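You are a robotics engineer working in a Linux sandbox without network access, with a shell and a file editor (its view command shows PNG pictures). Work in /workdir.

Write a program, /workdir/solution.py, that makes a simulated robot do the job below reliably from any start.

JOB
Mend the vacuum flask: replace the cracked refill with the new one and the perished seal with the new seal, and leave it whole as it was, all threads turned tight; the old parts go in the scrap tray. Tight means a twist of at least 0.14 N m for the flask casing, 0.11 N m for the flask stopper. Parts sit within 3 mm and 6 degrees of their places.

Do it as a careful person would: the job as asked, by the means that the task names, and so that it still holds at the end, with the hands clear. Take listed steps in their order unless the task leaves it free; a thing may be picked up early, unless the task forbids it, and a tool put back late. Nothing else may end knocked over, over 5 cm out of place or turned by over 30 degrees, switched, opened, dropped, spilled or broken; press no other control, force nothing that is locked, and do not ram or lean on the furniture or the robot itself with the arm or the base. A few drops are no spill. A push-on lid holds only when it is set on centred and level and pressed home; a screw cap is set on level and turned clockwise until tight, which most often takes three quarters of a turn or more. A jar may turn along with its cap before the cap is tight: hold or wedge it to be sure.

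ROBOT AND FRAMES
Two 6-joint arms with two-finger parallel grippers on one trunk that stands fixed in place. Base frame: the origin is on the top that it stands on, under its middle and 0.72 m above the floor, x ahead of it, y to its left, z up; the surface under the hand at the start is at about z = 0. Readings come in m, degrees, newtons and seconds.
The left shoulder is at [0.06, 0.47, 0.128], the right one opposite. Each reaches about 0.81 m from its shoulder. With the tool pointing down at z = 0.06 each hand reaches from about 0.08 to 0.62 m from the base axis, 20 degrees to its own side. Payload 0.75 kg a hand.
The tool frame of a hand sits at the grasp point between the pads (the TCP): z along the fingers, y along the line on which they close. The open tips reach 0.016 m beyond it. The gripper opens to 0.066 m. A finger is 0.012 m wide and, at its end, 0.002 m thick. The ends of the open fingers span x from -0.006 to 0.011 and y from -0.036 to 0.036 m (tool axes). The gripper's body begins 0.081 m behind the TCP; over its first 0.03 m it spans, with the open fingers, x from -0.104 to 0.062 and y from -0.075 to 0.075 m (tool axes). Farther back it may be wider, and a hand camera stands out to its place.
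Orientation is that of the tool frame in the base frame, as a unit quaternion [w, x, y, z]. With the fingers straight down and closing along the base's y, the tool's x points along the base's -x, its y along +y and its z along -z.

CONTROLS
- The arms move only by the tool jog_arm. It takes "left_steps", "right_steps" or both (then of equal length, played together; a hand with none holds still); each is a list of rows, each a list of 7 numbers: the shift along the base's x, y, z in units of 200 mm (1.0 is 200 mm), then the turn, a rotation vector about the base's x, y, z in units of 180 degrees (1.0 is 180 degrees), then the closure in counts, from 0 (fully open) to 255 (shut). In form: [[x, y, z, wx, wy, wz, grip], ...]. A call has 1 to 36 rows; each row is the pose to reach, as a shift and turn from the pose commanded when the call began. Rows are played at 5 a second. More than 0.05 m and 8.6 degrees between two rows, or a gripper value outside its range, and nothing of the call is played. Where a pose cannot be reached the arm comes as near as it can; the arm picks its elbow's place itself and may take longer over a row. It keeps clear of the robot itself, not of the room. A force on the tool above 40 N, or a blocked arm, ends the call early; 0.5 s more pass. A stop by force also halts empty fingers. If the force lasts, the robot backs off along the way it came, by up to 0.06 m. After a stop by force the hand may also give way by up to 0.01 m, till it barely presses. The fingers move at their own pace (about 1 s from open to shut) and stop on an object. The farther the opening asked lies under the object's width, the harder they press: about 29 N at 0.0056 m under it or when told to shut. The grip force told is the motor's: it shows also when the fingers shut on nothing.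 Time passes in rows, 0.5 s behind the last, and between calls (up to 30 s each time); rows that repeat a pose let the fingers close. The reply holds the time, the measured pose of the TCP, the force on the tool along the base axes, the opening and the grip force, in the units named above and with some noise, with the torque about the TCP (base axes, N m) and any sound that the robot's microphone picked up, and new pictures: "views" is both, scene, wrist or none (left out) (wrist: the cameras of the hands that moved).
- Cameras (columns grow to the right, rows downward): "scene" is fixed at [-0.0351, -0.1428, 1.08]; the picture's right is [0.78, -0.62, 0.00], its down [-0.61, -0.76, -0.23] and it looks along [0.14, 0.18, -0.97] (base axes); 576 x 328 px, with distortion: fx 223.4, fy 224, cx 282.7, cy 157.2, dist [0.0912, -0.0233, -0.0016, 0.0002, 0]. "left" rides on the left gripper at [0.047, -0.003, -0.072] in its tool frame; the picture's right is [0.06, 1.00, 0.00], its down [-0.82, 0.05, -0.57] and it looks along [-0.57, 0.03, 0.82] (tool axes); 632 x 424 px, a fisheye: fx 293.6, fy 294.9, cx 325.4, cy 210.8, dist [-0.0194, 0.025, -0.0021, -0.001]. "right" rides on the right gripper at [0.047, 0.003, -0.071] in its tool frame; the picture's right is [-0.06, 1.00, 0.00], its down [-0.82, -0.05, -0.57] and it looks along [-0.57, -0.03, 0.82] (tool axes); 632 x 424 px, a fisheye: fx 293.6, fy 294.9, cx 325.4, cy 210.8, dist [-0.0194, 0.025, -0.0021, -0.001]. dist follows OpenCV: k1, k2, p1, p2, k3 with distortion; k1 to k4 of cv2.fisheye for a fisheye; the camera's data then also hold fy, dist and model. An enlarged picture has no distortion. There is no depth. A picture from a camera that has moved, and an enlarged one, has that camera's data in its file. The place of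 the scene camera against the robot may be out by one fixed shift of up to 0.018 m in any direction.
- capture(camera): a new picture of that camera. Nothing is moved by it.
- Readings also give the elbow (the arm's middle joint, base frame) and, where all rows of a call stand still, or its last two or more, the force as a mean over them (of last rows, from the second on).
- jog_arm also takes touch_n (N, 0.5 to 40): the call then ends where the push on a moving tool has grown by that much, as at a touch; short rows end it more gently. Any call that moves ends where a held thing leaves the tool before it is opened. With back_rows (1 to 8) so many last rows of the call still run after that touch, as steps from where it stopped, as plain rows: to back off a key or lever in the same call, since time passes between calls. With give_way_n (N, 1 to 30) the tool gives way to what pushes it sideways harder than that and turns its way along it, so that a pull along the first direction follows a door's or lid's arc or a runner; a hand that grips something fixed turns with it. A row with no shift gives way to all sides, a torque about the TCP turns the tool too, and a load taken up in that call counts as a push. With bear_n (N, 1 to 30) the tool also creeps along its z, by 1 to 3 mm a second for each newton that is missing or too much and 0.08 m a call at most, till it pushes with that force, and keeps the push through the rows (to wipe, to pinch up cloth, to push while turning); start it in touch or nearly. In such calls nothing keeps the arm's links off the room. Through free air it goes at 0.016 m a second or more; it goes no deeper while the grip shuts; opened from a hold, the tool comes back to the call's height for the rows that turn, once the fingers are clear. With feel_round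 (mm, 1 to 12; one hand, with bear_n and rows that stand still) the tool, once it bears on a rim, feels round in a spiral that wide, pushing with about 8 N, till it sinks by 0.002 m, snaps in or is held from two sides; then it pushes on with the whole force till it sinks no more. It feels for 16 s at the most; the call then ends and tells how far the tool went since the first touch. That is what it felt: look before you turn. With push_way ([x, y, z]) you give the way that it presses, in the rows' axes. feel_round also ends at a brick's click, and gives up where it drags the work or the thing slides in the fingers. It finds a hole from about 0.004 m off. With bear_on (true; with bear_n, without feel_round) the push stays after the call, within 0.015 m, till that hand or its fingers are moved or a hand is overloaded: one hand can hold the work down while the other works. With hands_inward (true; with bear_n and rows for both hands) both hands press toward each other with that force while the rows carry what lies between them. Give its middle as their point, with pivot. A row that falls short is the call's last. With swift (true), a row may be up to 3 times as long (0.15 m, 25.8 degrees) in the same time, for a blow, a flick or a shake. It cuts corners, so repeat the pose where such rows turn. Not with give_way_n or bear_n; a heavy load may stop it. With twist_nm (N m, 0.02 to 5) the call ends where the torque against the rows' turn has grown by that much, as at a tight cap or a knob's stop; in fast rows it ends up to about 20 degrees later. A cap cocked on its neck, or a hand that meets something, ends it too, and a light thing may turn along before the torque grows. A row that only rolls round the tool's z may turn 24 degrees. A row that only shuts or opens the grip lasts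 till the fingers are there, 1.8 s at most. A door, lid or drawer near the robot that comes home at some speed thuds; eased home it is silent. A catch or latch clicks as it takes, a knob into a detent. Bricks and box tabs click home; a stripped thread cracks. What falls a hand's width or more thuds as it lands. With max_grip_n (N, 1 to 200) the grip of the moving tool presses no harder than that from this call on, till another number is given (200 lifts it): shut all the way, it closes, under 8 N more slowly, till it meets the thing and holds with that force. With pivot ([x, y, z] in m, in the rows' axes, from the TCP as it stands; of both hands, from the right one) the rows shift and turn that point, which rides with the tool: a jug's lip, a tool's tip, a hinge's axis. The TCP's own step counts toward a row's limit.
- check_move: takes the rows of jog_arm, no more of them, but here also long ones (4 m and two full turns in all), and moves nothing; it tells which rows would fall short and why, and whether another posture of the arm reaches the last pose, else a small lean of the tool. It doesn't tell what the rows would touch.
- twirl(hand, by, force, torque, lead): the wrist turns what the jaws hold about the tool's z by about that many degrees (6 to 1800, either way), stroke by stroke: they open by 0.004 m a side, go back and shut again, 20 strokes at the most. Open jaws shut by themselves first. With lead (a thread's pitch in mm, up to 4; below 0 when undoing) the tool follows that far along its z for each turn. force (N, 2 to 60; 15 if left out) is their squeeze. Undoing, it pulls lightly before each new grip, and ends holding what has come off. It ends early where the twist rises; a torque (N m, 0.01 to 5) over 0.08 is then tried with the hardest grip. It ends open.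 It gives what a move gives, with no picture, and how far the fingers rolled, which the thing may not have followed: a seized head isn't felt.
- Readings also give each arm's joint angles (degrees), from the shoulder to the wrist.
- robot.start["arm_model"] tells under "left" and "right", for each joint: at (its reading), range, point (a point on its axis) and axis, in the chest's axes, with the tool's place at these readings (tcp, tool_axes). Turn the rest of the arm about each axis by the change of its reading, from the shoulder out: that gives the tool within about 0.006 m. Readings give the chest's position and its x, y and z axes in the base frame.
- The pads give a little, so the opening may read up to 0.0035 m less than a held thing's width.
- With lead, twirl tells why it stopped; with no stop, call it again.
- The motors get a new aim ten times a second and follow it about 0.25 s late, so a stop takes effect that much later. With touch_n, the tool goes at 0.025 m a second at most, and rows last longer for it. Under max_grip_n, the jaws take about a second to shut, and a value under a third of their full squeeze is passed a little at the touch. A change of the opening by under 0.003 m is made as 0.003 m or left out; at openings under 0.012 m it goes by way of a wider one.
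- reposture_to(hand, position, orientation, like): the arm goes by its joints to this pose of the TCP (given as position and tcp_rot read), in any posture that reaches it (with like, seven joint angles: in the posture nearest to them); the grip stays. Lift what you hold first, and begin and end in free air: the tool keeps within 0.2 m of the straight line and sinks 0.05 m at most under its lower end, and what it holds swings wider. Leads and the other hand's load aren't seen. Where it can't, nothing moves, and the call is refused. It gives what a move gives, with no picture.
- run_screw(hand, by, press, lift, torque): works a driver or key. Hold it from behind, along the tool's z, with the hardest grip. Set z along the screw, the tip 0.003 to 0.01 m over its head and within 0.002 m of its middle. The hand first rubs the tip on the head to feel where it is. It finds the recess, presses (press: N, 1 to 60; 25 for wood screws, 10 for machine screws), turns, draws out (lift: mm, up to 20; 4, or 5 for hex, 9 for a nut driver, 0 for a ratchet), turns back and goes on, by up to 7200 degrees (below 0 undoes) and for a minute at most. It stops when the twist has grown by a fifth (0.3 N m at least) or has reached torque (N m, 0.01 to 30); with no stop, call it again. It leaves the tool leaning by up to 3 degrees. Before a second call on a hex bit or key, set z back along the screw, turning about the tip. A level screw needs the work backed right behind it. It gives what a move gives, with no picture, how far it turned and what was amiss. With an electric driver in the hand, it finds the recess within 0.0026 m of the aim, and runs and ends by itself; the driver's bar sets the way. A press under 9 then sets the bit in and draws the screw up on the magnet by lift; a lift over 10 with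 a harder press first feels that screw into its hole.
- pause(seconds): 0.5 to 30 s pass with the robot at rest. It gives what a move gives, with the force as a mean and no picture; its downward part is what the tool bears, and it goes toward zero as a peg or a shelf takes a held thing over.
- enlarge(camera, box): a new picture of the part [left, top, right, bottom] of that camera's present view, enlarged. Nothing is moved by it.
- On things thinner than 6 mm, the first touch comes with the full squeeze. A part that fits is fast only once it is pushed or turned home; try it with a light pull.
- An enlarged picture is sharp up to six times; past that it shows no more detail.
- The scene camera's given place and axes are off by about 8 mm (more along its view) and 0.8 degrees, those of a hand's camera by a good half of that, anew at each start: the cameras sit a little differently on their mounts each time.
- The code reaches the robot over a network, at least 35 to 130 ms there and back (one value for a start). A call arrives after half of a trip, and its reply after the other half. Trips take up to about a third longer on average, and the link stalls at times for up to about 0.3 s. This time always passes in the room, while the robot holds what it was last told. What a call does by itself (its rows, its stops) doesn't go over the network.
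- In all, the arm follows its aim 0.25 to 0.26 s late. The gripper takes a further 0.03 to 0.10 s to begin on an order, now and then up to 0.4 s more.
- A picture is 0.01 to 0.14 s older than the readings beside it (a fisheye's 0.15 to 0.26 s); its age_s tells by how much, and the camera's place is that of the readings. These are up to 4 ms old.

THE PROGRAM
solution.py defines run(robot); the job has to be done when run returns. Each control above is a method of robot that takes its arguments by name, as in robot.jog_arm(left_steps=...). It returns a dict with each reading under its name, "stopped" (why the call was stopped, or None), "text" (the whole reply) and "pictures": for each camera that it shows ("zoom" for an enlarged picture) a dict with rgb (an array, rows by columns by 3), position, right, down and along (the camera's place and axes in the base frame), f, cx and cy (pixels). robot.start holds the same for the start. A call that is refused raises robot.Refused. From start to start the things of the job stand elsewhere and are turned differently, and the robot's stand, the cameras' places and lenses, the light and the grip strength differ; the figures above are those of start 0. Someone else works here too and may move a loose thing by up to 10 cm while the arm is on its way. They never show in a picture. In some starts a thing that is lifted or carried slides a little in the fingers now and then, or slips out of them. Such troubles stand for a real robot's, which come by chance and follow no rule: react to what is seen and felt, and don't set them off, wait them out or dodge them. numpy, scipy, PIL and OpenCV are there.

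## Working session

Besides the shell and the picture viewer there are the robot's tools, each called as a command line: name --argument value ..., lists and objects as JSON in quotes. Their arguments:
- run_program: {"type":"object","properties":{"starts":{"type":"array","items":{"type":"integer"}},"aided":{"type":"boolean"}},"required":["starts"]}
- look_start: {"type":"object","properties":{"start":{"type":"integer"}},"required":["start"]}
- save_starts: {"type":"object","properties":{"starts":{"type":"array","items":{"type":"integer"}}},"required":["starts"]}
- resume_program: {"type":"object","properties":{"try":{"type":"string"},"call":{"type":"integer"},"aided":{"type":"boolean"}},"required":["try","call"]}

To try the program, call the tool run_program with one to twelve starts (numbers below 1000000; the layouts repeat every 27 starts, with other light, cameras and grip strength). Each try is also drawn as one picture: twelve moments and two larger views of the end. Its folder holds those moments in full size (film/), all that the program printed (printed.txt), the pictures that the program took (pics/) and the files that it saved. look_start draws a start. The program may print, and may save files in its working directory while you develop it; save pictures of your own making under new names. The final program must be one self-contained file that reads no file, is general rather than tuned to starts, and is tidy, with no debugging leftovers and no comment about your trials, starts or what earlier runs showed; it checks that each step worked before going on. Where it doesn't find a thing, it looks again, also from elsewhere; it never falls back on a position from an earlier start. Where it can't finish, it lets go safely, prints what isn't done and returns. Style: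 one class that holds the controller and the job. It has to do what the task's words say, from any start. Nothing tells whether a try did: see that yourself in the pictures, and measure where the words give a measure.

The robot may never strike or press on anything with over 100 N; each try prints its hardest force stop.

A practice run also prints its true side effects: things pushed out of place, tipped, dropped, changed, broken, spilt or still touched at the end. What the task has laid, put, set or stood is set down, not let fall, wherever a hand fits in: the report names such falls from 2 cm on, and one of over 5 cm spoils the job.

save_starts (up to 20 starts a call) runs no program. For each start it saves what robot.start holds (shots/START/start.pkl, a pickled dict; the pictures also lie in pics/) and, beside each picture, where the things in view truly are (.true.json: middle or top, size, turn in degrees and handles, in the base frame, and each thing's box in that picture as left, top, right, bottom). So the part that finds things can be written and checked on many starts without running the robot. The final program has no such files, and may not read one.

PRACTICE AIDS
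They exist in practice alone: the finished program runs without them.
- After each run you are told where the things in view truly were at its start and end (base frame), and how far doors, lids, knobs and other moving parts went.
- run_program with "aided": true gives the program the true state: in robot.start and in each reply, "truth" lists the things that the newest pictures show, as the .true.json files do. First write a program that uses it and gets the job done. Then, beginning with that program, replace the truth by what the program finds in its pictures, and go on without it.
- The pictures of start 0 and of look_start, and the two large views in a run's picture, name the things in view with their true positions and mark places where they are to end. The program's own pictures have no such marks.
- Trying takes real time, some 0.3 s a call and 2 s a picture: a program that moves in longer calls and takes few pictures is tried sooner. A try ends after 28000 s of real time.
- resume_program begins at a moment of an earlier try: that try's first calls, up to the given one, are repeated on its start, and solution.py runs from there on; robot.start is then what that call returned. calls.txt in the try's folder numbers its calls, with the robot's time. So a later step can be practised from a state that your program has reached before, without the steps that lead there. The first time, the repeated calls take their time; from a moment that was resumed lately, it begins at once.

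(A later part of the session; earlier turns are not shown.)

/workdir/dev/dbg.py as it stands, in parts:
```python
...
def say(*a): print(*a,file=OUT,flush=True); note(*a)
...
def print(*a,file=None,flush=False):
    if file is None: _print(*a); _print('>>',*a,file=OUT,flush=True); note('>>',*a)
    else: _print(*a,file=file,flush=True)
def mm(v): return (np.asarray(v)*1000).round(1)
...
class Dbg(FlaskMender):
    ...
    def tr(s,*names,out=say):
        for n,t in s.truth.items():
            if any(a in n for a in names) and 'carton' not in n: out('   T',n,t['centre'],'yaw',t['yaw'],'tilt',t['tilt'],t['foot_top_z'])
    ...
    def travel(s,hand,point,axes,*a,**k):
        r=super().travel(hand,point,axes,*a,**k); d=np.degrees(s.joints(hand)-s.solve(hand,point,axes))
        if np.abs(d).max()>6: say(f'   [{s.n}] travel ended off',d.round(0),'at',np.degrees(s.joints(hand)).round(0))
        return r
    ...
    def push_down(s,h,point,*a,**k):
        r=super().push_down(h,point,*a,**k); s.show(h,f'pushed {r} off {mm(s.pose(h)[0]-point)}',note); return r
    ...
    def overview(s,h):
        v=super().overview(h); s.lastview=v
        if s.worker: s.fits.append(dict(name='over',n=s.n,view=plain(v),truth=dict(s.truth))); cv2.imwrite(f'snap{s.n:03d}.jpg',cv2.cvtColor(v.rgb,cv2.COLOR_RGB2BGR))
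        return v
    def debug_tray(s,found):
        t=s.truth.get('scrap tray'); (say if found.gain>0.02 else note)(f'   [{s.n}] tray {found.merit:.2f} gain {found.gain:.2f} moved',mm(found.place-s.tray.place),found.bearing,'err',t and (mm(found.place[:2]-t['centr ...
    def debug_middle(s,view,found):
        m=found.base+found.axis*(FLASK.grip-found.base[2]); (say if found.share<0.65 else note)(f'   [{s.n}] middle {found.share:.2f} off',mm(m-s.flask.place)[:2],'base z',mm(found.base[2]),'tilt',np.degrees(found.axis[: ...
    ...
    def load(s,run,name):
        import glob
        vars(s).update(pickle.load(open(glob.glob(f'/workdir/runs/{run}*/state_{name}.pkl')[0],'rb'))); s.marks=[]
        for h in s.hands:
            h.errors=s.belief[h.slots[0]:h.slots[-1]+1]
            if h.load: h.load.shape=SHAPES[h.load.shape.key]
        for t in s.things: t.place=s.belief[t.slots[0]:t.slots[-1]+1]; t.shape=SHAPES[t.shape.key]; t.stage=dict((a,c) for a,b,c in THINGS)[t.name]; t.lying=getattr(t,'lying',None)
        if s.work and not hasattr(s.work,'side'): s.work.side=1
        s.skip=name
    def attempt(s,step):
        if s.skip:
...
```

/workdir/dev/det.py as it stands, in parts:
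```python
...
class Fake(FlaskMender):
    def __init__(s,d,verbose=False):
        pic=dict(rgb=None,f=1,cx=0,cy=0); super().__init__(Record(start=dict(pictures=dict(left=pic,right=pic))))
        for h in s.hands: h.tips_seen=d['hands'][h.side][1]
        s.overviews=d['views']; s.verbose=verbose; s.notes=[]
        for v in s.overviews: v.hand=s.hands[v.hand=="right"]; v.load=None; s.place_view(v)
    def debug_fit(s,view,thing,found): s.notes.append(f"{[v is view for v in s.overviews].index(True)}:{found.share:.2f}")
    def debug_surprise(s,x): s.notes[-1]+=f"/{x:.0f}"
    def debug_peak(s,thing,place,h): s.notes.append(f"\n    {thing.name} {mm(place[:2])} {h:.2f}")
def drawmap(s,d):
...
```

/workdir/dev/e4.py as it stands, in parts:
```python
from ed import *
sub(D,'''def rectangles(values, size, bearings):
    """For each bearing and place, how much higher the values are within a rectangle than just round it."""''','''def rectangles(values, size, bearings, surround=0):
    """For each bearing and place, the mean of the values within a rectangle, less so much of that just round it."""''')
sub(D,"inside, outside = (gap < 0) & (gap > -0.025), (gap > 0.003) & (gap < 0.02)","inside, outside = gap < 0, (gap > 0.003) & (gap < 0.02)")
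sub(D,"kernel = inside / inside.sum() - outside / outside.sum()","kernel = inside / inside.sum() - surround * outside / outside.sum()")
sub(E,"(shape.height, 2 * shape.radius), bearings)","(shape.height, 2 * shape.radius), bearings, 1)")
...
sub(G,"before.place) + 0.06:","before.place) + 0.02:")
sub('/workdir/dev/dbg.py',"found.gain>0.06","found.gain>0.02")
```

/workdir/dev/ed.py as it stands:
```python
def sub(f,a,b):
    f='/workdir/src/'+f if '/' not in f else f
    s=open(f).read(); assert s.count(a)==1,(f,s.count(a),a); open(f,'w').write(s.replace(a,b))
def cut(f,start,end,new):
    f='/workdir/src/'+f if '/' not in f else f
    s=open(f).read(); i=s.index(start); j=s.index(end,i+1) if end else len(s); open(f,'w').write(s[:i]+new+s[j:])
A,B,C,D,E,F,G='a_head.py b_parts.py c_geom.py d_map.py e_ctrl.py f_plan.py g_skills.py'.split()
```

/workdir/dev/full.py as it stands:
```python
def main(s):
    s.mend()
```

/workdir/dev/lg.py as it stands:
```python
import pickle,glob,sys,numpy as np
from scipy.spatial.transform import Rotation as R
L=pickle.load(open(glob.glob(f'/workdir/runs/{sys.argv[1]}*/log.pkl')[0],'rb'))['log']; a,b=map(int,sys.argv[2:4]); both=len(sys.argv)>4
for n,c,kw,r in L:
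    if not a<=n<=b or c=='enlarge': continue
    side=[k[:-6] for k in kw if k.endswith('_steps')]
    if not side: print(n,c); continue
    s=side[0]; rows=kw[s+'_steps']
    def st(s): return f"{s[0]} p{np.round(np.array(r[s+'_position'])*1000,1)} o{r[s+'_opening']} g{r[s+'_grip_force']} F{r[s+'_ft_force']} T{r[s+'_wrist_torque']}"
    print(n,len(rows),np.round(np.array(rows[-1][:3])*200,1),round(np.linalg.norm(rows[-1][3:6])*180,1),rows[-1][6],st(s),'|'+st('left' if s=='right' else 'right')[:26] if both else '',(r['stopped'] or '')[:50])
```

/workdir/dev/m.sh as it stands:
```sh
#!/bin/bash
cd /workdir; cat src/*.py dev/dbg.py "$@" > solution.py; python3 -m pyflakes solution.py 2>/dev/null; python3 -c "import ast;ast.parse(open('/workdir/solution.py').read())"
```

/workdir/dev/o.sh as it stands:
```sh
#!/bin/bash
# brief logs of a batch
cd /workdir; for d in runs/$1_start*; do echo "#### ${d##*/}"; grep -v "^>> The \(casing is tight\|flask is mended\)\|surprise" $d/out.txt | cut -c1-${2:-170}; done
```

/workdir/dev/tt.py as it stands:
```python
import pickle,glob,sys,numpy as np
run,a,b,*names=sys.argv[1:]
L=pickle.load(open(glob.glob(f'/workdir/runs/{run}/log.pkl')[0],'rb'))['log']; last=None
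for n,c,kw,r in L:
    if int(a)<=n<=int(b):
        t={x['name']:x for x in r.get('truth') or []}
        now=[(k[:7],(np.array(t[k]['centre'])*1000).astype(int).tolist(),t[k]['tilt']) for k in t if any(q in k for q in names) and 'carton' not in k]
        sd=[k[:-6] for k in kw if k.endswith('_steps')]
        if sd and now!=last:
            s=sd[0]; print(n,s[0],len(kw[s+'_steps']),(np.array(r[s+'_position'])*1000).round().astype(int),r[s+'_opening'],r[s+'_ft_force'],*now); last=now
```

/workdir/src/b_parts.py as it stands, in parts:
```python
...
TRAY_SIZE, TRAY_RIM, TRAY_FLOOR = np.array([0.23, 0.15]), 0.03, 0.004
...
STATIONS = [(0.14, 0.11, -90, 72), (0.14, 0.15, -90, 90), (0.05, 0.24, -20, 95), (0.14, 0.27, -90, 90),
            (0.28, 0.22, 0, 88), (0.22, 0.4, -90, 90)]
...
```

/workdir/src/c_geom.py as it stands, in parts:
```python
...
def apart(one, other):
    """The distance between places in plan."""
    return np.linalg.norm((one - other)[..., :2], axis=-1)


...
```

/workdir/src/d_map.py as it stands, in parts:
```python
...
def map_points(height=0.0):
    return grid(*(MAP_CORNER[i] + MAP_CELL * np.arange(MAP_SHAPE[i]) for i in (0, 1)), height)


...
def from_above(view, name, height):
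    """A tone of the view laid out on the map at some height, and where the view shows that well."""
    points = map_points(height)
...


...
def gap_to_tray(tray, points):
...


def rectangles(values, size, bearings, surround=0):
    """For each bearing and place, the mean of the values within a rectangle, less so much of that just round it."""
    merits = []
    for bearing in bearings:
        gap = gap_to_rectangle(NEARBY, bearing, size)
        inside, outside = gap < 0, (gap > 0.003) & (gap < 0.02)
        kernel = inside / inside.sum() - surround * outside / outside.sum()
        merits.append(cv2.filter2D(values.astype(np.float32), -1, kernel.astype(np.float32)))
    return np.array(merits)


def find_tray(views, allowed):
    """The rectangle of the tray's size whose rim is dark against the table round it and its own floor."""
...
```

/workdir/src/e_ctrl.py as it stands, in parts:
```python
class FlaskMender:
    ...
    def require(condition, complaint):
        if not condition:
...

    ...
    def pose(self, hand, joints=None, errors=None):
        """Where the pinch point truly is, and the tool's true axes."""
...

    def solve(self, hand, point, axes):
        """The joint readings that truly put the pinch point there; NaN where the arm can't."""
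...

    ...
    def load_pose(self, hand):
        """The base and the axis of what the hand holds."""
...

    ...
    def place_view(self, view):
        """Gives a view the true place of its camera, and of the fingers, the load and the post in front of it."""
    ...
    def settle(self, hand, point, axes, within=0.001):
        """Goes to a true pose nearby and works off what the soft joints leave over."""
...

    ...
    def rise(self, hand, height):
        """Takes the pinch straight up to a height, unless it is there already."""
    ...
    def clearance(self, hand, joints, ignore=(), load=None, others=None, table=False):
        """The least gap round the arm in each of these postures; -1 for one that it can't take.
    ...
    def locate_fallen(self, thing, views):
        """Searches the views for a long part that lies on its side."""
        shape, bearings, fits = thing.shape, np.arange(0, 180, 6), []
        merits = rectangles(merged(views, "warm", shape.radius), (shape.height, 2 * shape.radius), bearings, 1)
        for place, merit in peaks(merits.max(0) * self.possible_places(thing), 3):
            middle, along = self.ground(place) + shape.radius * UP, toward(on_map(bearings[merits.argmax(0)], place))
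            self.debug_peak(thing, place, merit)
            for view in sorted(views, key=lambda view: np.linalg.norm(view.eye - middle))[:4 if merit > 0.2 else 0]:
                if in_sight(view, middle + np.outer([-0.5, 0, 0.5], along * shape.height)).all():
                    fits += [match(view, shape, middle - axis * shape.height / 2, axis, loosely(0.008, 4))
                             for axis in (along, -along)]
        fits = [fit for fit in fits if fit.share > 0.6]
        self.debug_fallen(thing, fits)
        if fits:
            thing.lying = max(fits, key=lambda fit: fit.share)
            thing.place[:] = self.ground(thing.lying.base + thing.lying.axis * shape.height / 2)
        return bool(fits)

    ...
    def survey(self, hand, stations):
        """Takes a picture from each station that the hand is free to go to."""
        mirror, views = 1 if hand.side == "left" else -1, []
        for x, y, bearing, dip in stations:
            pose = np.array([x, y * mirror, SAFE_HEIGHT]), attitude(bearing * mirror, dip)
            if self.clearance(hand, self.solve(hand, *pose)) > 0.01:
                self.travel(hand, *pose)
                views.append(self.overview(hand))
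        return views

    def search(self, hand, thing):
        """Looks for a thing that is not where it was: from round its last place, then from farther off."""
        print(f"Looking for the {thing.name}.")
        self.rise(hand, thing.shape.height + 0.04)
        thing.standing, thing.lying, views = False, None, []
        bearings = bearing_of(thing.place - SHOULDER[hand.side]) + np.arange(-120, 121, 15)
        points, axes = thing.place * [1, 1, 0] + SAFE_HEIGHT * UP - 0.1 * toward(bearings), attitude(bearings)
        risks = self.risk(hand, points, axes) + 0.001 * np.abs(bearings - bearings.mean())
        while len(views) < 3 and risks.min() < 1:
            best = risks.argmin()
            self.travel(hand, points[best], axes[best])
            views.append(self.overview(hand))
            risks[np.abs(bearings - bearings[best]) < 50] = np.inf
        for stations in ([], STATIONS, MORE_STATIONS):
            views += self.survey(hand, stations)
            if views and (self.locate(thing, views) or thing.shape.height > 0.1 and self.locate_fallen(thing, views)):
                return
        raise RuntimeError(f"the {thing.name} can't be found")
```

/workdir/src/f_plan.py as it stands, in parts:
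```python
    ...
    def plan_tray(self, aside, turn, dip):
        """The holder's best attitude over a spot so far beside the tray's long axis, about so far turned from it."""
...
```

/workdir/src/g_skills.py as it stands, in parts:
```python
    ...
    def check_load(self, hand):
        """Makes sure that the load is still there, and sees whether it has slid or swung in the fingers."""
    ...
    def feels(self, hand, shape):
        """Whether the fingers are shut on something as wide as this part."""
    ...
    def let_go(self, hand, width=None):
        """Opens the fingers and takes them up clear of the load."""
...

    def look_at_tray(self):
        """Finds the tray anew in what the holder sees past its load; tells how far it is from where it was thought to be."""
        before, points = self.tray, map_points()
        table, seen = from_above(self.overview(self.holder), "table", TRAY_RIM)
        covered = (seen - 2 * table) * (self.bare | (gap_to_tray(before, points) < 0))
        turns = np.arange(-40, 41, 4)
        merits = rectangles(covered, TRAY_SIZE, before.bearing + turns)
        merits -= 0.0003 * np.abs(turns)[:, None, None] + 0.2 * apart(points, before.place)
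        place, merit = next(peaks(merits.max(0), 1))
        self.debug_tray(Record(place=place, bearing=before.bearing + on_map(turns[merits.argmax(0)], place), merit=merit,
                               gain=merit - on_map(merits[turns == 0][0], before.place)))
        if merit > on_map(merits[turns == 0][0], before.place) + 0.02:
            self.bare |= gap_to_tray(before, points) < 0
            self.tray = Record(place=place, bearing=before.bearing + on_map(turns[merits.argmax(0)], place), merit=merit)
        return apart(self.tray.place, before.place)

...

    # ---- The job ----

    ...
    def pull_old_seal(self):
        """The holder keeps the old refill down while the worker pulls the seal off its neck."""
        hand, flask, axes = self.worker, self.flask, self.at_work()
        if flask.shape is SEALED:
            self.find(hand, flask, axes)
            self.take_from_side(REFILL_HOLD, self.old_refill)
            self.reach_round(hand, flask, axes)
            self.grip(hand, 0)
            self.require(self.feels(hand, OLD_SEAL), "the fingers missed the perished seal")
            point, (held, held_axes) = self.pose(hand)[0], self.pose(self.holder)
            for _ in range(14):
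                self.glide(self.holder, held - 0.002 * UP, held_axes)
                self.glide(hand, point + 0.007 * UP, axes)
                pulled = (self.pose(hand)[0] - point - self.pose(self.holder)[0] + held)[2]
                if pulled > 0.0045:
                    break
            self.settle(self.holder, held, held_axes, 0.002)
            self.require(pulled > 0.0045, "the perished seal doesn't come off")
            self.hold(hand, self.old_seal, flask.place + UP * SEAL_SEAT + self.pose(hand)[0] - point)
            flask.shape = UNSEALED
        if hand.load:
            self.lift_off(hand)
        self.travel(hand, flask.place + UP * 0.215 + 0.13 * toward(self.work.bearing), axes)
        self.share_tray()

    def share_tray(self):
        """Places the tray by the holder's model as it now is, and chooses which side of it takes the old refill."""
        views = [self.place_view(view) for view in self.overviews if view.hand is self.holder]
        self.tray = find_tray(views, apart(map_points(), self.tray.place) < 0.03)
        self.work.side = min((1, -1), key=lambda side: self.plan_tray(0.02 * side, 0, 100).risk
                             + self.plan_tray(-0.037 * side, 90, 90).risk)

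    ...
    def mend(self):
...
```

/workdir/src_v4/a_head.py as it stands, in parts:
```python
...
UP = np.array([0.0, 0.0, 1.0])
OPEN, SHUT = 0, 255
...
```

```bash
cd /workdir/dev; cat > e6.py <<'P'
from ed import *
sub(D,'''def rectangles(values, size, bearings, surround=0):
    """For each bearing and place, the mean of the values within a rectangle, less so much of that just round it."""''','''def rectangles(values, size, bearings):
    """For each bearing and place, how much higher the values are within a rectangle than just round it."""''')
sub(D,"- surround * outside","- outside")
sub(D,"cv2.filter2D(values.astype(np.float32), -1, kernel.astype(np.float32)))\n    return np.array","cv2.filter2D(values, -1, kernel.astype(np.float32)))\n    return np.array")
sub(E,"bearings, 1)","bearings)")
sub(E,"if self.clearance(hand, self.solve(hand, *pose)) > 0.01:","if self.clearance(hand, self.solve(hand, *pose), load=hand.load) > 0.01:")
cut(G,'    def look_at_tray','    # ---- The job','''    def tray_in_place(self):
        """Whether the holder sees no bare table where the tray is thought to be."""
        table = from_above(self.overview(self.holder), "table", TRAY_RIM)[0]
        self.debug_tray(table[gap_to_tray(self.tray, map_points()) < -0.015].sum())
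        return table[gap_to_tray(self.tray, map_points()) < -0.015].sum() < 50

    def place_tray(self, views, within):
        """Finds the tray in these views, within so much of where it was."""
        found = find_tray([self.place_view(view) for view in views], apart(map_points(), self.tray.place) < within)
        if found.merit > 0.08:
            found.bearing += 180 * round((self.tray.bearing - found.bearing) / 180)
            self.bare |= gap_to_tray(self.tray, map_points()) < 0
            self.tray = found

    def lay_in_tray(self, aside, turn, dip):
        """The holder lays its load on the floor of the tray."""
        hand, load = self.holder, self.holder.load
        for _ in range(3):
            plan = self.plan_tray(aside, turn, dip)
            axis = plan.axes @ load.axis
            middle = plan.spot + UP * (load.shape.height / 2 * abs(axis[2]) + load.shape.radius * np.hypot(*axis[:2]))
            point = middle - axis * load.shape.height / 2 - plan.axes @ load.base
            self.travel(hand, point + 0.07 * UP, plan.axes)
            if self.tray_in_place():
                self.settle(hand, point + 0.045 * UP, plan.axes, 0.002)
                bears = self.push_down(hand, point - 0.01 * UP, plan.axes, step=0.004)
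                self.require(self.feels(hand, load.shape), f"the {load.thing.name} has slipped from the fingers")
                if bears and self.pose(hand)[0][2] < point[2] + 0.016:
                    return self.let_go(hand, min(load.shape.gape, 2 * load.shape.radius + 0.012))
                self.rise(hand, point[2] + 0.07)
            print("Looking for the scrap tray.")
            self.place_tray(self.survey(hand, STATIONS), 0.15)
        raise RuntimeError(f"the {load.thing.name} doesn't meet the floor of the tray")

''')
cut(G,'        self.share_tray()','        self.work.side = min','''        self.place_tray([view for view in self.overviews if view.hand is self.holder], 0.03)
''')
cut('/workdir/dev/dbg.py','    def debug_tray','    def debug_middle','''    def debug_tray(s,n):
        t=s.truth.get('scrap tray'); (say if n>30 else note)(f'   [{s.n}] tray bare {n:.0f} err',t and (mm(s.tray.place[:2]-t['centre'][:2]),(s.tray.bearing-t['yaw'])%180-90))
''')
sub('/workdir/dev/dbg.py',"        s.skip=name\n","        for v in s.overviews:\n            if not hasattr(v,'table_colour'): v.table_colour=v.hand.table_colour\n        s.skip=name\n")
P
python3 e6.py; cd ..; dev/m.sh dev/full.py; cat > dev/t_slid.py <<'P'
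def main(s):
    s.load('044_start14','unscrew_casing'); s.n=267
    h=s.worker; h.closure=SHUT
    s.check_load(h); s.tr('casing'); say(mm(s.load_pose(h)[0]),s.load_pose(h)[1])
    s.mend()
P
dev/m.sh dev/t_slid.py; sed -n 266,268p runs/044_start14/calls.txt
```

```text
266 381.0 s jog_arm
267 387.7 s jog_arm
268 388.8 s pause
```

resume_program --try "044_start14" --call 267 --aided true

```text
start 14: the program ran to its end; ended at 392 s after 0 calls; force stops 0; side effects: none; picture: runs/045_start14/film.png
truly, at the start (base frame, m): flask foot middle [0.117, -0.073, 0.018], turned 136.0 degrees; new refill middle [0.083, 0.262, 0.073], turned -173.0 degrees; new seal middle [0.157, 0.093, 0.006], turned -124.0 degrees; flask casing middle [0.117, -0.073, 0.103], turned 136.0 degrees; flask cup middle [0.117, -0.073, 0.179], turned 136.0 degrees; scrap tray top [-0.001, -0.239, 0.004], turned 102.0 degrees
truly, at the end (base frame, m): flask foot middle [-0.181, 0.135, 0.031], turned 139.0 degrees; new refill middle [0.083, 0.262, 0.073], turned -173.0 degrees; new seal middle [0.157, 0.093, 0.006], turned -124.0 degrees; flask casing middle [-0.236, 0.07, 0.031], turned 139.0 degrees; flask cup middle [-0.286, 0.013, 0.031], turned 139.0 degrees; scrap tray top [-0.001, -0.239, 0.004], turned 102.0 degrees; mug middle [-0.4, 0.22, 0.048], turned -70.0 degrees; carton of flask cups middle [-0.39, 0.45, 0.045], turned 95.0 degrees
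```

```bash
cd /workdir; cat runs/045_start14/out.txt | tail -20; cat runs/045_start14/printed.txt | tail; ls runs/045_start14; python3 dev/tt.py 044_start14 50 100 "flask foot" | cut -c1-150 | head -30
```

```text
Traceback (most recent call last):
  File "solution.py", line 1926, in run
    try: main(s)
         ~~~~^^^
  File "solution.py", line 1933, in main
    s.check_load(h); s.tr('casing'); say(mm(s.load_pose(h)[0]),s.load_pose(h)[1])
    ~~~~~~~~~~~~^^^
  File "solution.py", line 1245, in check_load
    self.require(self.feels(hand, shape), f"the {hand.load.thing.name} has slipped from the fingers")
    ~~~~~~~~~~~~^^^^^^^^^^^^^^^^^^^^^^^^^^^^^^^^^^^^^^^^^^^^^^^^^^^^^^^^^^^^^^^^^^^^^^^^^^^^^^^^^^^^^
  File "solution.py", line 592, in require
    raise RuntimeError(complaint)
RuntimeError: the casing has slipped from the fingers

|  | calls 267 t 392.2
calls.txt
film
film.png
log.pkl
more.txt
out.txt
printed.txt
solution.py
50 l 2 [118 -72 241] 0.066 [-0.7, 8.3, -4.4] ('flask f', [117, -73, 18], 0)
62 l 3 [118 -73 173] 0.0608 [-0.4, 5.3, -6.1] ('flask f', [118, -71, 32], 1)
63 l 36 [-169  174  190] 0.0608 [-4.2, -3.9, -0.8] ('flask f', [-169, 178, 47], 1)
66 l 1 [-167  174  187] 0.0608 [-2.9, -4.0, -1.0] ('flask f', [-167, 177, 44], 0)
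67 l 1 [-167  175  187] 0.0608 [0.1, 0.5, -1.7] ('flask f', [-166, 178, 44], 1)
68 l 1 [-168  176  186] 0.0608 [-0.1, -0.9, 0.5] ('flask f', [-167, 180, 42], 1)
69 l 1 [-168  177  184] 0.0608 [-0.4, 0.2, 0.3] ('flask f', [-167, 181, 40], 1)
70 l 1 [-166  175  180] 0.0608 [-0.5, 0.0, 0.5] ('flask f', [-164, 179, 37], 1)
71 l 1 [-168  175  178] 0.0608 [-0.2, -0.1, 0.0] ('flask f', [-167, 179, 35], 1)
72 l 1 [-167  175  175] 0.0608 [0.8, -0.9, -0.3] ('flask f', [-166, 179, 32], 1)
73 l 1 [-167  175  172] 0.0608 [-0.7, -0.1, -0.3] ('flask f', [-165, 180, 29], 1)
74 l 1 [-168  176  169] 0.0608 [-0.5, -1.2, -0.5] ('flask f', [-167, 179, 26], 1)
75 l 1 [-168  175  165] 0.0608 [0.0, -0.9, 0.7] ('flask f', [-165, 179, 22], 1)
76 l 1 [-168  176  163] 0.0608 [0.9, -0.1, -0.7] ('flask f', [-166, 180, 20], 1)
77 l 1 [-168  175  161] 0.0608 [0.0, -0.2, 6.6] ('flask f', [-167, 179, 18], 1)
80 l 2 [-169  175  161] 0.066 [-0.4, -0.9, 1.3] ('flask f', [-167, 179, 18], 0)
```

View /workdir/runs/045_start14/film.png

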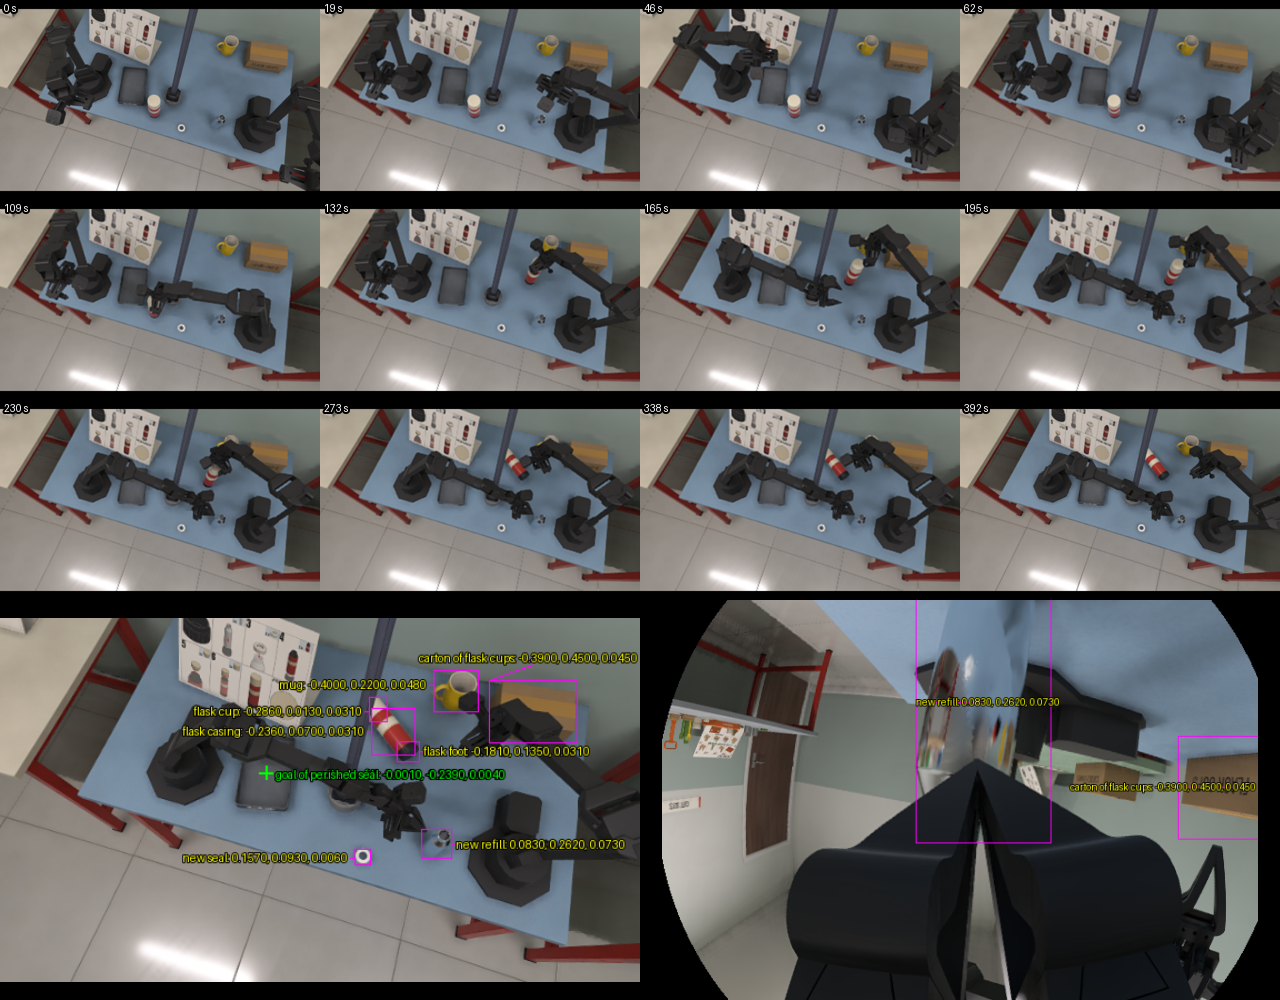

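```bash
cd /workdir; dev/m.sh dev/full.py; wc -l solution.py
```

```text
1931 solution.py
```

run_program --starts '[13,14,11,2]' --aided true

```text
start 13: the program ran to its end; ended at 960 s after 605 calls; force stops 0; side effects: vac refill old is still touched; vac seal old is still touched; picture: runs/046_start13/film.png
truly, at the start (base frame, m): flask foot middle [0.0, -0.149, 0.018], turned -116.0 degrees; new refill middle [-0.084, -0.269, 0.073], turned 163.0 degrees; new seal middle [0.026, -0.296, 0.006], turned 175.0 degrees; flask casing middle [0.0, -0.149, 0.103], turned -116.0 degrees; flask cup middle [0.0, -0.149, 0.179], turned -116.0 degrees; scrap tray top [0.02, 0.174, 0.004], turned -90.0 degrees; mug middle [0.45, -0.37, 0.048], turned 110.0 degrees; carton of flask cups middle [0.44, -0.6, 0.045], turned -85.0 degrees; leaflet middle [0.315, 0.093, 0.133], turned -98.0 degrees
truly, at the end (base frame, m): flask foot middle [0.148, -0.273, 0.018], turned -132.0 degrees; new refill middle [-0.084, -0.269, 0.073], turned 163.0 degrees; new seal middle [0.026, -0.296, 0.006], turned 175.0 degrees; flask casing middle [0.181, -0.381, 0.079], turned -161.0 degrees; flask cup middle [0.181, -0.381, 0.155], turned -161.0 degrees; cracked refill middle [0.224, 0.397, 0.322], turned -171.0 degrees; perished seal middle [0.192, -0.396, 0.22], turned -132.0 degrees; scrap tray top [0.02, 0.174, 0.004], turned -90.0 degrees; mug middle [0.45, -0.37, 0.048], turned 110.0 degrees; carton of flask cups middle [0.44, -0.6, 0.045], turned -85.0 degrees; leaflet middle [0.315, 0.093, 0.133], turned -98.0 degrees; scrap tray middle [0.02, 0.174, 0.015], turned -90.0 degrees
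Looking for the scrap tray.
Looking for the scrap tray.
Looking for the scrap tray.
scrap_old_refill: the cracked refill doesn't meet the floor of the tray
Looking for the scrap tray.
Looking for the scrap tray.
Looking for the scrap tray.
scrap_old_refill: the cracked refill doesn't meet the floor of the tray
Looking for the scrap tray.
Looking for the scrap tray.
Looking for the scrap tray.
scrap_old_refill: the cracked refill doesn't meet the floor of the tray
Looking for the scrap tray.
Looking for the scrap tray.
Looking for the scrap tray.
scrap_old_refill: the cracked refill doesn't meet the floor of the tray
Not done: scrap_old_refill, scrap_old_seal, fit_new_refill, fit_new_seal, put_casing_on, tighten_casing, finish

start 14: the program ran to its end; ended at 976 s after 623 calls; force stops 0; side effects: vac seal old is still touched; vac refill old was dropped, not set down; picture: runs/046_start14/film.png
truly, at the start (base frame, m): flask foot middle [0.117, -0.073, 0.018], turned 136.0 degrees; new refill middle [0.083, 0.262, 0.073], turned -173.0 degrees; new seal middle [0.157, 0.093, 0.006], turned -124.0 degrees; flask casing middle [0.117, -0.073, 0.103], turned 136.0 degrees; flask cup middle [0.117, -0.073, 0.179], turned 136.0 degrees; scrap tray top [-0.001, -0.239, 0.004], turned 102.0 degrees
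truly, at the end (base frame, m): flask foot middle [0.18, 0.204, 0.018], turned 151.0 degrees; new refill middle [0.083, 0.262, 0.073], turned -173.0 degrees; new seal middle [0.03, 0.219, 0.006], turned -89.0 degrees; flask casing middle [0.175, 0.326, 0.079], turned -159.0 degrees; flask cup middle [0.175, 0.326, 0.155], turned -159.0 degrees; cracked refill middle [0.212, -0.237, 0.024], turned 180.0 degrees; perished seal middle [0.149, 0.333, 0.219], turned 155.0 degrees; scrap tray top [-0.001, -0.239, 0.004], turned 102.0 degrees; scrap tray middle [-0.001, -0.239, 0.015], turned 102.0 degrees
grip_flask: stopped in row 1 (left hand): the held thing left the tool; the commanded pose is now the measured one
The new seal has left the left hand.
Looking for the new seal.
Looking for the new seal.
Looking for the scrap tray.
Looking for the scrap tray.
Looking for the scrap tray.
scrap_old_refill: the cracked refill doesn't meet the floor of the tray
Looking for the scrap tray.
Looking for the scrap tray.
Looking for the scrap tray.
scrap_old_refill: the cracked refill doesn't meet the floor of the tray
Looking for the scrap tray.
Looking for the scrap tray.
Looking for the scrap tray.
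scrap_old_refill: the cracked refill doesn't meet the floor of the tray
Looking for the scrap tray.
Looking for the scrap tray.
scrap_old_refill: stopped in row 3 (right hand): the held thing left the tool; the commanded pose is now the measured one

start 11: the program ran to its end; ended at 1008 s after 797 calls; force stops 0; side effects: none; picture: runs/046_start11/film.png
truly, at the start (base frame, m): flask foot middle [0.046, -0.279, 0.018], turned -87.0 degrees; new refill middle [0.039, -0.199, 0.073], turned 20.0 degrees; new seal middle [0.138, -0.166, 0.006], turned -5.0 degrees; flask casing middle [0.046, -0.279, 0.103], turned -87.0 degrees; flask cup middle [0.046, -0.279, 0.179], turned -87.0 degrees; scrap tray top [0.05, 0.226, 0.004], turned -67.0 degrees; leaflet middle [0.312, 0.273, 0.133], turned -86.0 degrees; carton of flask cups middle [0.49, -0.45, 0.045], turned -85.0 degrees; mug middle [0.5, -0.22, 0.048], turned 110.0 degrees
truly, at the end (base frame, m): flask foot middle [0.33, -0.171, 0.018], turned -134.0 degrees; flask casing middle [0.33, -0.171, 0.103], turned -108.0 degrees; flask cup middle [0.33, -0.171, 0.179], turned -108.0 degrees; cracked refill middle [0.068, 0.209, 0.028], turned 114.0 degrees; perished seal middle [0.043, 0.264, 0.01], turned 34.0 degrees; scrap tray top [0.05, 0.226, 0.004], turned -67.0 degrees; leaflet middle [0.312, 0.273, 0.133], turned -86.0 degrees; carton of flask cups middle [0.49, -0.45, 0.045], turned -85.0 degrees; scrap tray middle [0.05, 0.226, 0.015], turned -67.0 degrees; mug middle [0.5, -0.22, 0.048], turned 110.0 degrees
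Looking for the scrap tray.
The casing is tight at 0.44 N m.
The flask is mended.

start 2: the program ran to its end; ended at 1027 s after 818 calls; force stops 0; side effects: none; picture: runs/046_start2/film.png
truly, at the start (base frame, m): flask foot middle [0.086, 0.119, 0.018], turned 61.0 degrees; new refill middle [-0.003, 0.104, 0.073], turned 82.0 degrees; new seal middle [0.122, 0.237, 0.006], turned 69.0 degrees; flask casing middle [0.086, 0.119, 0.103], turned 61.0 degrees; flask cup middle [0.086, 0.119, 0.179], turned 61.0 degrees; scrap tray top [0.054, -0.236, 0.004], turned 77.0 degrees
truly, at the end (base frame, m): flask foot middle [0.173, 0.043, 0.018], turned 103.0 degrees; new refill middle [0.173, 0.043, 0.085], turned -118.0 degrees; new seal middle [0.173, 0.043, 0.155], turned 12.0 degrees; flask casing middle [0.173, 0.043, 0.103], turned 140.0 degrees; flask cup middle [0.173, 0.043, 0.179], turned 140.0 degrees; cracked refill middle [0.052, -0.256, 0.028], turned 78.0 degrees; perished seal middle [0.065, -0.2, 0.01], turned 121.0 degrees; scrap tray top [0.054, -0.236, 0.004], turned 77.0 degrees; scrap tray middle [0.054, -0.236, 0.015], turned 77.0 degrees
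grip_flask: the flask didn't meet the table
park_casing: the casing didn't meet the table
Looking for the scrap tray.
Looking for the scrap tray.
The casing is tight at 0.64 N m.
The flask is mended.
```

```bash
cd /workdir; dev/o.sh 046 150 | grep -v "^   \[.*at " | awk '/####/{n=0} n++<16'; for r in 13 14 11 2; do grep -h "pushed\|tray bare" runs/046_start$r/more.txt | cut -c1-125 | sed -n 1,9p; echo; done
```

```text
#### 046_start11
   [317] route right gap -12 to [ 416.  -260.2  215. ]
   [347] route right gap -7 to [206.3 -73.2  30.3]
   [386] tray bare 1583 err (array([7.5, 1.5]), 1.0)
>> Looking for the scrap tray.
   [491] stage new refill [0.88 0.44]
   [670] middle 0.40 off [ 1.6 -6.6] base z 32.3 tilt [-0.1 -2.4] hand [-3.   1.5  5.3]
| look_around 42, grip_flask 102, unscrew_casing 243, park_casing 274, pull_old_seal 318, scrap_old_refi 347, scrap_old_seal 425, fit_new_refill 493, 
#### 046_start13
   [352] tray bare 415 err (array([2.5, 1. ]), 0.0)
>> Looking for the scrap tray.
   [373] tray bare 484 err (array([2.5, 1. ]), 0.0)
>> Looking for the scrap tray.
   [394] tray bare 176 err (array([2.5, 1. ]), 0.0)
>> Looking for the scrap tray.
>> scrap_old_refill: the cracked refill doesn't meet the floor of the tray
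   [416] tray bare 243 err (array([2.5, 1. ]), 0.0)
>> Looking for the scrap tray.
   [437] tray bare 478 err (array([2.5, 1. ]), 0.0)
>> Looking for the scrap tray.
   [458] tray bare 456 err (array([2.5, 1. ]), 0.0)
>> Looking for the scrap tray.
>> scrap_old_refill: the cracked refill doesn't meet the floor of the tray
   [480] tray bare 535 err (array([2.5, 1. ]), 0.0)
#### 046_start14
   [110] load l sees NEW_SEAL 0.17 off [-0.4  5.  -5.4] tilt [-0.7  0.9] was [-2.  1.]
   [110] load l sees NEW_SEAL 0.45 off [ -0.1   1.3 -19.1] tilt [ 0.8 13.6] was [-2.  1.]
   !! [111] jog_arm ['stopped in row 1 (left hand): the held thing left the tool; the commanded pose is now the measured one']
>> grip_flask: stopped in row 1 (left hand): the held thing left the tool; the commanded pose is now the measured one
>> The new seal has left the left hand.
>> Looking for the new seal.
   ~~ [134] new seal moved [0.03, 0.144, 0.006] [0.03, 0.219, 0.006] tilt 0
   [135] fit l NEW_SEAL 0.00 off [ 0.6 -0.7  0.1] tilt [ 0. -0.]
   [135] fit l NEW_SEAL 0.00 off [-15.4 -16.5  -0.5] tilt [0.  1.3]
>> Looking for the new seal.
   [391] tray bare 557 err (array([ 1., -1.]), 0.0)
>> Looking for the scrap tray.
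   [412] tray bare 500 err (array([-21.5, -51. ]), -87.0)
>> Looking for the scrap tray.
   [433] tray bare 351 err (array([-21.5, -51. ]), -87.0)
#### 046_start2
>> grip_flask: the flask didn't meet the table
>> park_casing: the casing didn't meet the table
   [386] tray bare 920 err (array([ 3.5, -4. ]), 1.0)
>> Looking for the scrap tray.
   [407] tray bare 108 err (array([ 6. , -1.5]), 1.0)
>> Looking for the scrap tray.
   [428] tray bare 33 err (array([ 6. , -1.5]), 1.0)
   [519] stage new refill [0.86 0.32]
| look_around 42, grip_flask 113, unscrew_casing 242, park_casing 280, pull_old_seal 320, scrap_old_refi 349, scrap_old_seal 446, fit_new_refill 521, 
[103] pushed True off [0.2 1.4 7.4] r p=[ 145.1 -273.8  133.6] z=[0.  0.5] F=[-0.4, -1.0, 6.7] T=[-0.04, -0.16, -0.01] o=0.06
[276] pushed True off [0.4 0.6 7.6] r p=[ 175.4 -379.3  105.9] z=[0.3 0.1] F=[0.5, -0.8, 0.5] T=[0.22, -0.15, -0.01] o=0.061 
   [352] tray bare 415 err (array([2.5, 1. ]), 0.0)
   [373] tray bare 484 err (array([2.5, 1. ]), 0.0)
   [394] tray bare 176 err (array([2.5, 1. ]), 0.0)
   [416] tray bare 243 err (array([2.5, 1. ]), 0.0)
   [437] tray bare 478 err (array([2.5, 1. ]), 0.0)
   [458] tray bare 456 err (array([2.5, 1. ]), 0.0)
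   [480] tray bare 535 err (array([2.5, 1. ]), 0.0)

[83] pushed True off [ 0.6 -1.3  9.5] l p=[175.4 204.2 132.6] z=[  6.  -13.9] F=[-0.7, -0.4, 6.3] T=[-0.28, -0.11, 0.01] o=0.
    r=super().push_down(h,point,*a,**k); s.show(h,f'pushed {r} off {mm(s.pose(h)[0]-point)}',note); return r
[321] pushed True off [-0.3 -0.2  8.4] l p=[173.8 326.  105.4] z=[-0.7  0.8] F=[-1.7, 0.1, 4.6] T=[-0.17, -0.28, 0.02] o=0.06
   [391] tray bare 557 err (array([ 1., -1.]), 0.0)
   [412] tray bare 500 err (array([-21.5, -51. ]), -87.0)
   [433] tray bare 351 err (array([-21.5, -51. ]), -87.0)
   [455] tray bare 326 err (array([-21.5, -51. ]), -87.0)
   [476] tray bare 346 err (array([-21.5, -51. ]), -87.0)
   [497] tray bare 380 err (array([-21.5, -53.5]), -87.0)

[73] pushed True off [-0.   1.2  9.7] r p=[ 324.6 -169.2  135.7] z=[0.1 0. ] F=[-0.7, -0.2, 4.0] T=[0.04, -0.31, 0.05] o=0.06
[267] pushed True off [0.5 2.1 7.6] r p=[ 310.9 -287.6  105.5] z=[1.  0.9] F=[1.3, 0.8, 3.4] T=[0.04, -0.2, 0.02] o=0.0605 gf
   [328] tray bare 0 err (array([7.5, 1.5]), 1.0)
[342] pushed True off [-0.1  1.4  9. ] l p=[ 70.  212.6  20.7] z=[10.9  5.3] F=[-0.8, -0.9, -1.7] T=[-0.15, -0.03, -0.03] o=0
[362] pushed True off [ 0.4 -0.7  9.2] r p=[206.7 -73.8   7. ] z=[-1.3  0.1] F=[-0.1, 0.5, 0.8] T=[0.18, -0.03, 0.03] o=0.009
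   [386] tray bare 1583 err (array([7.5, 1.5]), 1.0)
   [407] tray bare 0 err (array([7.5, 4. ]), 1.0)
[421] pushed True off [-0.9 -0.2 10.2] l p=[ 55.7 269.8   8.8] z=[ 0.2 -0.1] F=[-0.9, 0.8, 4.7] T=[-0.16, -0.05, -0.02] o=0.0
[483] pushed True off [1.1 0.1 2.5] r p=[ 326.9 -169.3   99.9] z=[ 1.3 -0.5] F=[-0.5, -0.6, 1.9] T=[0.21, -0.25, -0.04] o=0.0

[66] pushed True off [-0.1  0.4 32.8] l p=[174.9  40.5 158.9] z=[-0.3  0.7] F=[-1.4, 4.6, -5.2] T=[-0.16, -0.07, 0.02] o=0.06
[84] pushed True off [-0.7 -0.2  6.8] l p=[174.3  40.  133.2] z=[-0.1  0.2] F=[-0.8, 4.9, -1.6] T=[-0.22, -0.18, 0.05] o=0.06
[258] pushed True off [-0.2  0.9 32. ] l p=[  9.7 235.5 129.9] z=[0.3 1.8] F=[-0.3, 1.9, -3.9] T=[-0.13, 0.02, 0.02] o=0.0609
[273] pushed True off [-1.  -1.4  9.5] l p=[  8.9 233.1 107.4] z=[0.3 0.9] F=[-0.7, 2.5, 7.0] T=[-0.15, 0.02, -0.02] o=0.0609
   [330] tray bare 0 err (array([ 3.5, -4. ]), 1.0)
[344] pushed True off [-0.8  1.6 11.2] r p=[  48.5 -257.1   23.3] z=[-11.3   2.6] F=[0.2, -0.4, 6.0] T=[0.22, 0.01, -0.02] o=
[364] pushed True off [0.1 0.1 7.5] l p=[205.3 -32.6   5.4] z=[0.6 1. ] F=[-0.8, 3.4, 5.6] T=[-0.07, 0.03, -0.01] o=0.0095 gf
   [386] tray bare 920 err (array([ 3.5, -4. ]), 1.0)
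   [407] tray bare 108 err (array([ 6. , -1.5]), 1.0)
```

```bash
cd /workdir; python3 dev/lg.py 046_start2 62 66; python3 dev/lg.py 046_start2 74 84;  python3 dev/lg.py 046_start2 254 258; python3 dev/tt.py 046_start14 100 112 "new seal" | cut -c1-150; python3 dev/lg.py 046_start14 104 111; python3 dev/lg.py 046_start14 618 623
```

```text
63 1 [ 0.7 -0.5 -2.8] 1.7 255 l p[166.9  39.3 180.7] o0.0612 g32.7 F[-1.9, 6.3, -5.2] T[-0.12, -0.1, 0.03]  
64 1 [-0.   0.3 -5.8] 0.2 255 l p[166.8  37.2 180.8] o0.0612 g32.8 F[0.8, 0.2, -0.5] T[0.13, -0.03, 0.01]  
65 1 [ 0.9  1.5 -3.1] 0.5 255 l p[167.5  38.2 177.4] o0.0612 g32.4 F[-0.9, 0.1, -0.4] T[0.05, 0.01, 0.0]  
66 2 [-0.7 -1.4  7.1] 0.5 255 l p[167.1  38.9 177.5] o0.0612 g32.6 F[-1.4, 4.6, -5.2] T[-0.16, -0.07, 0.02]  
74 1 [-0.5  0.3 -3. ] 0.4 255 l p[167.5  38.1 170.8] o0.0609 g33.1 F[1.9, -4.8, -0.7] T[0.13, 0.08, 0.0]  
75 1 [-0.4  0.4 -3. ] 0.2 255 l p[167.5  38.7 168.1] o0.0609 g32.2 F[2.1, -5.1, -1.4] T[0.1, 0.07, -0.02]  
76 1 [-0.3 -0.3 -3. ] 0.2 255 l p[166.4  38.5 165.7] o0.0609 g32.8 F[1.5, -5.4, -1.2] T[0.14, 0.1, 0.01]  
77 1 [ 1.9 -0.2 -8.1] 0.7 255 l p[166.5  38.  161.9] o0.0609 g32.6 F[1.0, -2.8, -0.6] T[0.1, 0.09, 0.0]  
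78 1 [ 0.8  0.4 -3. ] 0.3 255 l p[166.3  38.7 158.1] o0.0609 g32.3 F[1.1, -3.0, -0.7] T[0.12, 0.07, -0.03]  
79 1 [ 1.  -0.4 -3. ] 0.2 255 l p[168.8  39.1 158.1] o0.0609 g32.4 F[0.9, -0.3, -1.4] T[0.14, 0.01, -0.01]  
80 1 [-3.6 -1.3 -3. ] 0.5 255 l p[167.3  38.3 157.4] o0.0609 g32.4 F[0.4, 0.0, -1.0] T[0.17, 0.02, -0.01]  
81 1 [ 0.   0.  -2.5] 0.0 255 l p[167.   38.6 153.3] o0.0609 g32.6 F[0.7, -1.1, -0.9] T[0.11, 0.03, -0.01]  
82 1 [ 0.5 -0.3 -3. ] 0.3 255 l p[166.6  38.5 151.9] o0.0609 g32.4 F[-0.8, 2.4, 0.8] T[0.01, 0.01, 0.05]  
83 1 [ 1.9  0.1 -3. ] 0.4 255 l p[166.8  37.7 151.8] o0.0612 g33.0 F[-0.6, -0.6, 5.1] T[0.3, -0.12, 0.0]  
84 2 [-1.9  0.1  4.8] 0.5 255 l p[166.6  38.2 151.8] o0.0609 g32.6 F[-0.8, 4.9, -1.6] T[-0.22, -0.18, 0.05]  
255 1 [-1.6 -4.  -0.4] 0.9 255 l p[  1.8 237.9 148.8] o0.0609 g32.7 F[0.4, 2.6, -2.7] T[-0.15, 0.09, 0.02]  
256 1 [-0.6  0.5 -5.7] 0.0 255 l p[  0.6 236.1 147.4] o0.0609 g32.8 F[-0.3, -0.3, 0.8] T[0.18, -0.02, 0.01]  
257 1 [ 0.3  0.7 -3. ] 0.1 255 l p[  0.5 236.2 144. ] o0.0609 g32.6 F[1.2, -0.8, 1.4] T[0.1, -0.02, -0.01]  
258 2 [ 0.3 -1.   7. ] 0.1 255 l p[  0.6 237.6 145.5] o0.0609 g33.1 F[-0.3, 1.9, -3.9] T[-0.13, 0.02, 0.02]  
100 l 1 [165  77  47] 0.0223 [-1.1, 3.9, -0.6] ('new sea', [157, 93, 6], 0)
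105 l 2 [166  76  28] 0.0096 [0.0, 0.4, 5.4] ('new sea', [157, 94, 6], 0)
106 l 3 [166  79  42] 0.0096 [1.5, -0.3, -4.0] ('new sea', [157, 97, 20], 1)
107 l 1 [166  75  49] 0.0096 [0.8, -2.0, -1.7] ('new sea', [157, 93, 27], 0)
108 l 14 [ 40 131  66] 0.0093 [0.6, -1.0, 1.7] ('new sea', [29, 139, 38], 3)
111 l 1 [ 41 131  65] 0.0 [-1.0, -1.2, 1.4] ('new sea', [30, 139, 6], 0)
104 3 [-2.  -1.8 -6.6] 0.9 170 l p[165.8  75.9  28.2] o0.0223 g0.1 F[-0.1, -1.2, 1.9] T[0.13, -0.03, 0.01]  
105 2 [0. 0. 0.] 0.0 255 l p[165.7  76.   27.9] o0.0096 g16.2 F[0.0, 0.4, 5.4] T[0.12, 0.04, 0.03]  
106 3 [ 0.7 -2.6 28. ] 1.0 255 l p[165.8  78.8  41.6] o0.0096 g15.6 F[1.5, -0.3, -4.0] T[-0.14, -0.02, -0.01]  
107 1 [ 0.1 -3.4  6.4] 1.5 255 l p[165.9  75.4  49.1] o0.0096 g15.6 F[0.8, -2.0, -1.7] T[0.12, 0.07, 0.0]  
108 14 [-126.5   61.1    2.5] 39.2 255 l p[ 40.5 130.6  65.6] o0.0093 g14.4 F[0.6, -1.0, 1.7] T[0.13, 0.04, 0.02]  
109 pause
111 1 [-0.7  5.6  1.3] 2.4 255 l p[ 40.6 130.6  65.1] o0.0 g14.4 F[-1.0, -1.2, 1.4] T[-0.02, -0.03, -0.02]  stopped in row 1 (left hand): the held thing left 
618 pause
619 capture
620 14 [ -60.  -177.2    2.9] 89.7 255 r p[ 224.8 -400.5  339.2] o0.0425 g18.8 F[2.2, 1.4, 1.3] T[0.03, -0.15, -0.04]  
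621 pause
622 capture
623 20 [-220.7  113.2 -231.1] 19.4 255 r p[ 215.8 -361.3  308.7] o0.0127 g0.0 F[1.0, -0.4, 2.8] T[-0.03, 0.05, 0.01]  stopped in row 3 (right hand): the held thing left
```

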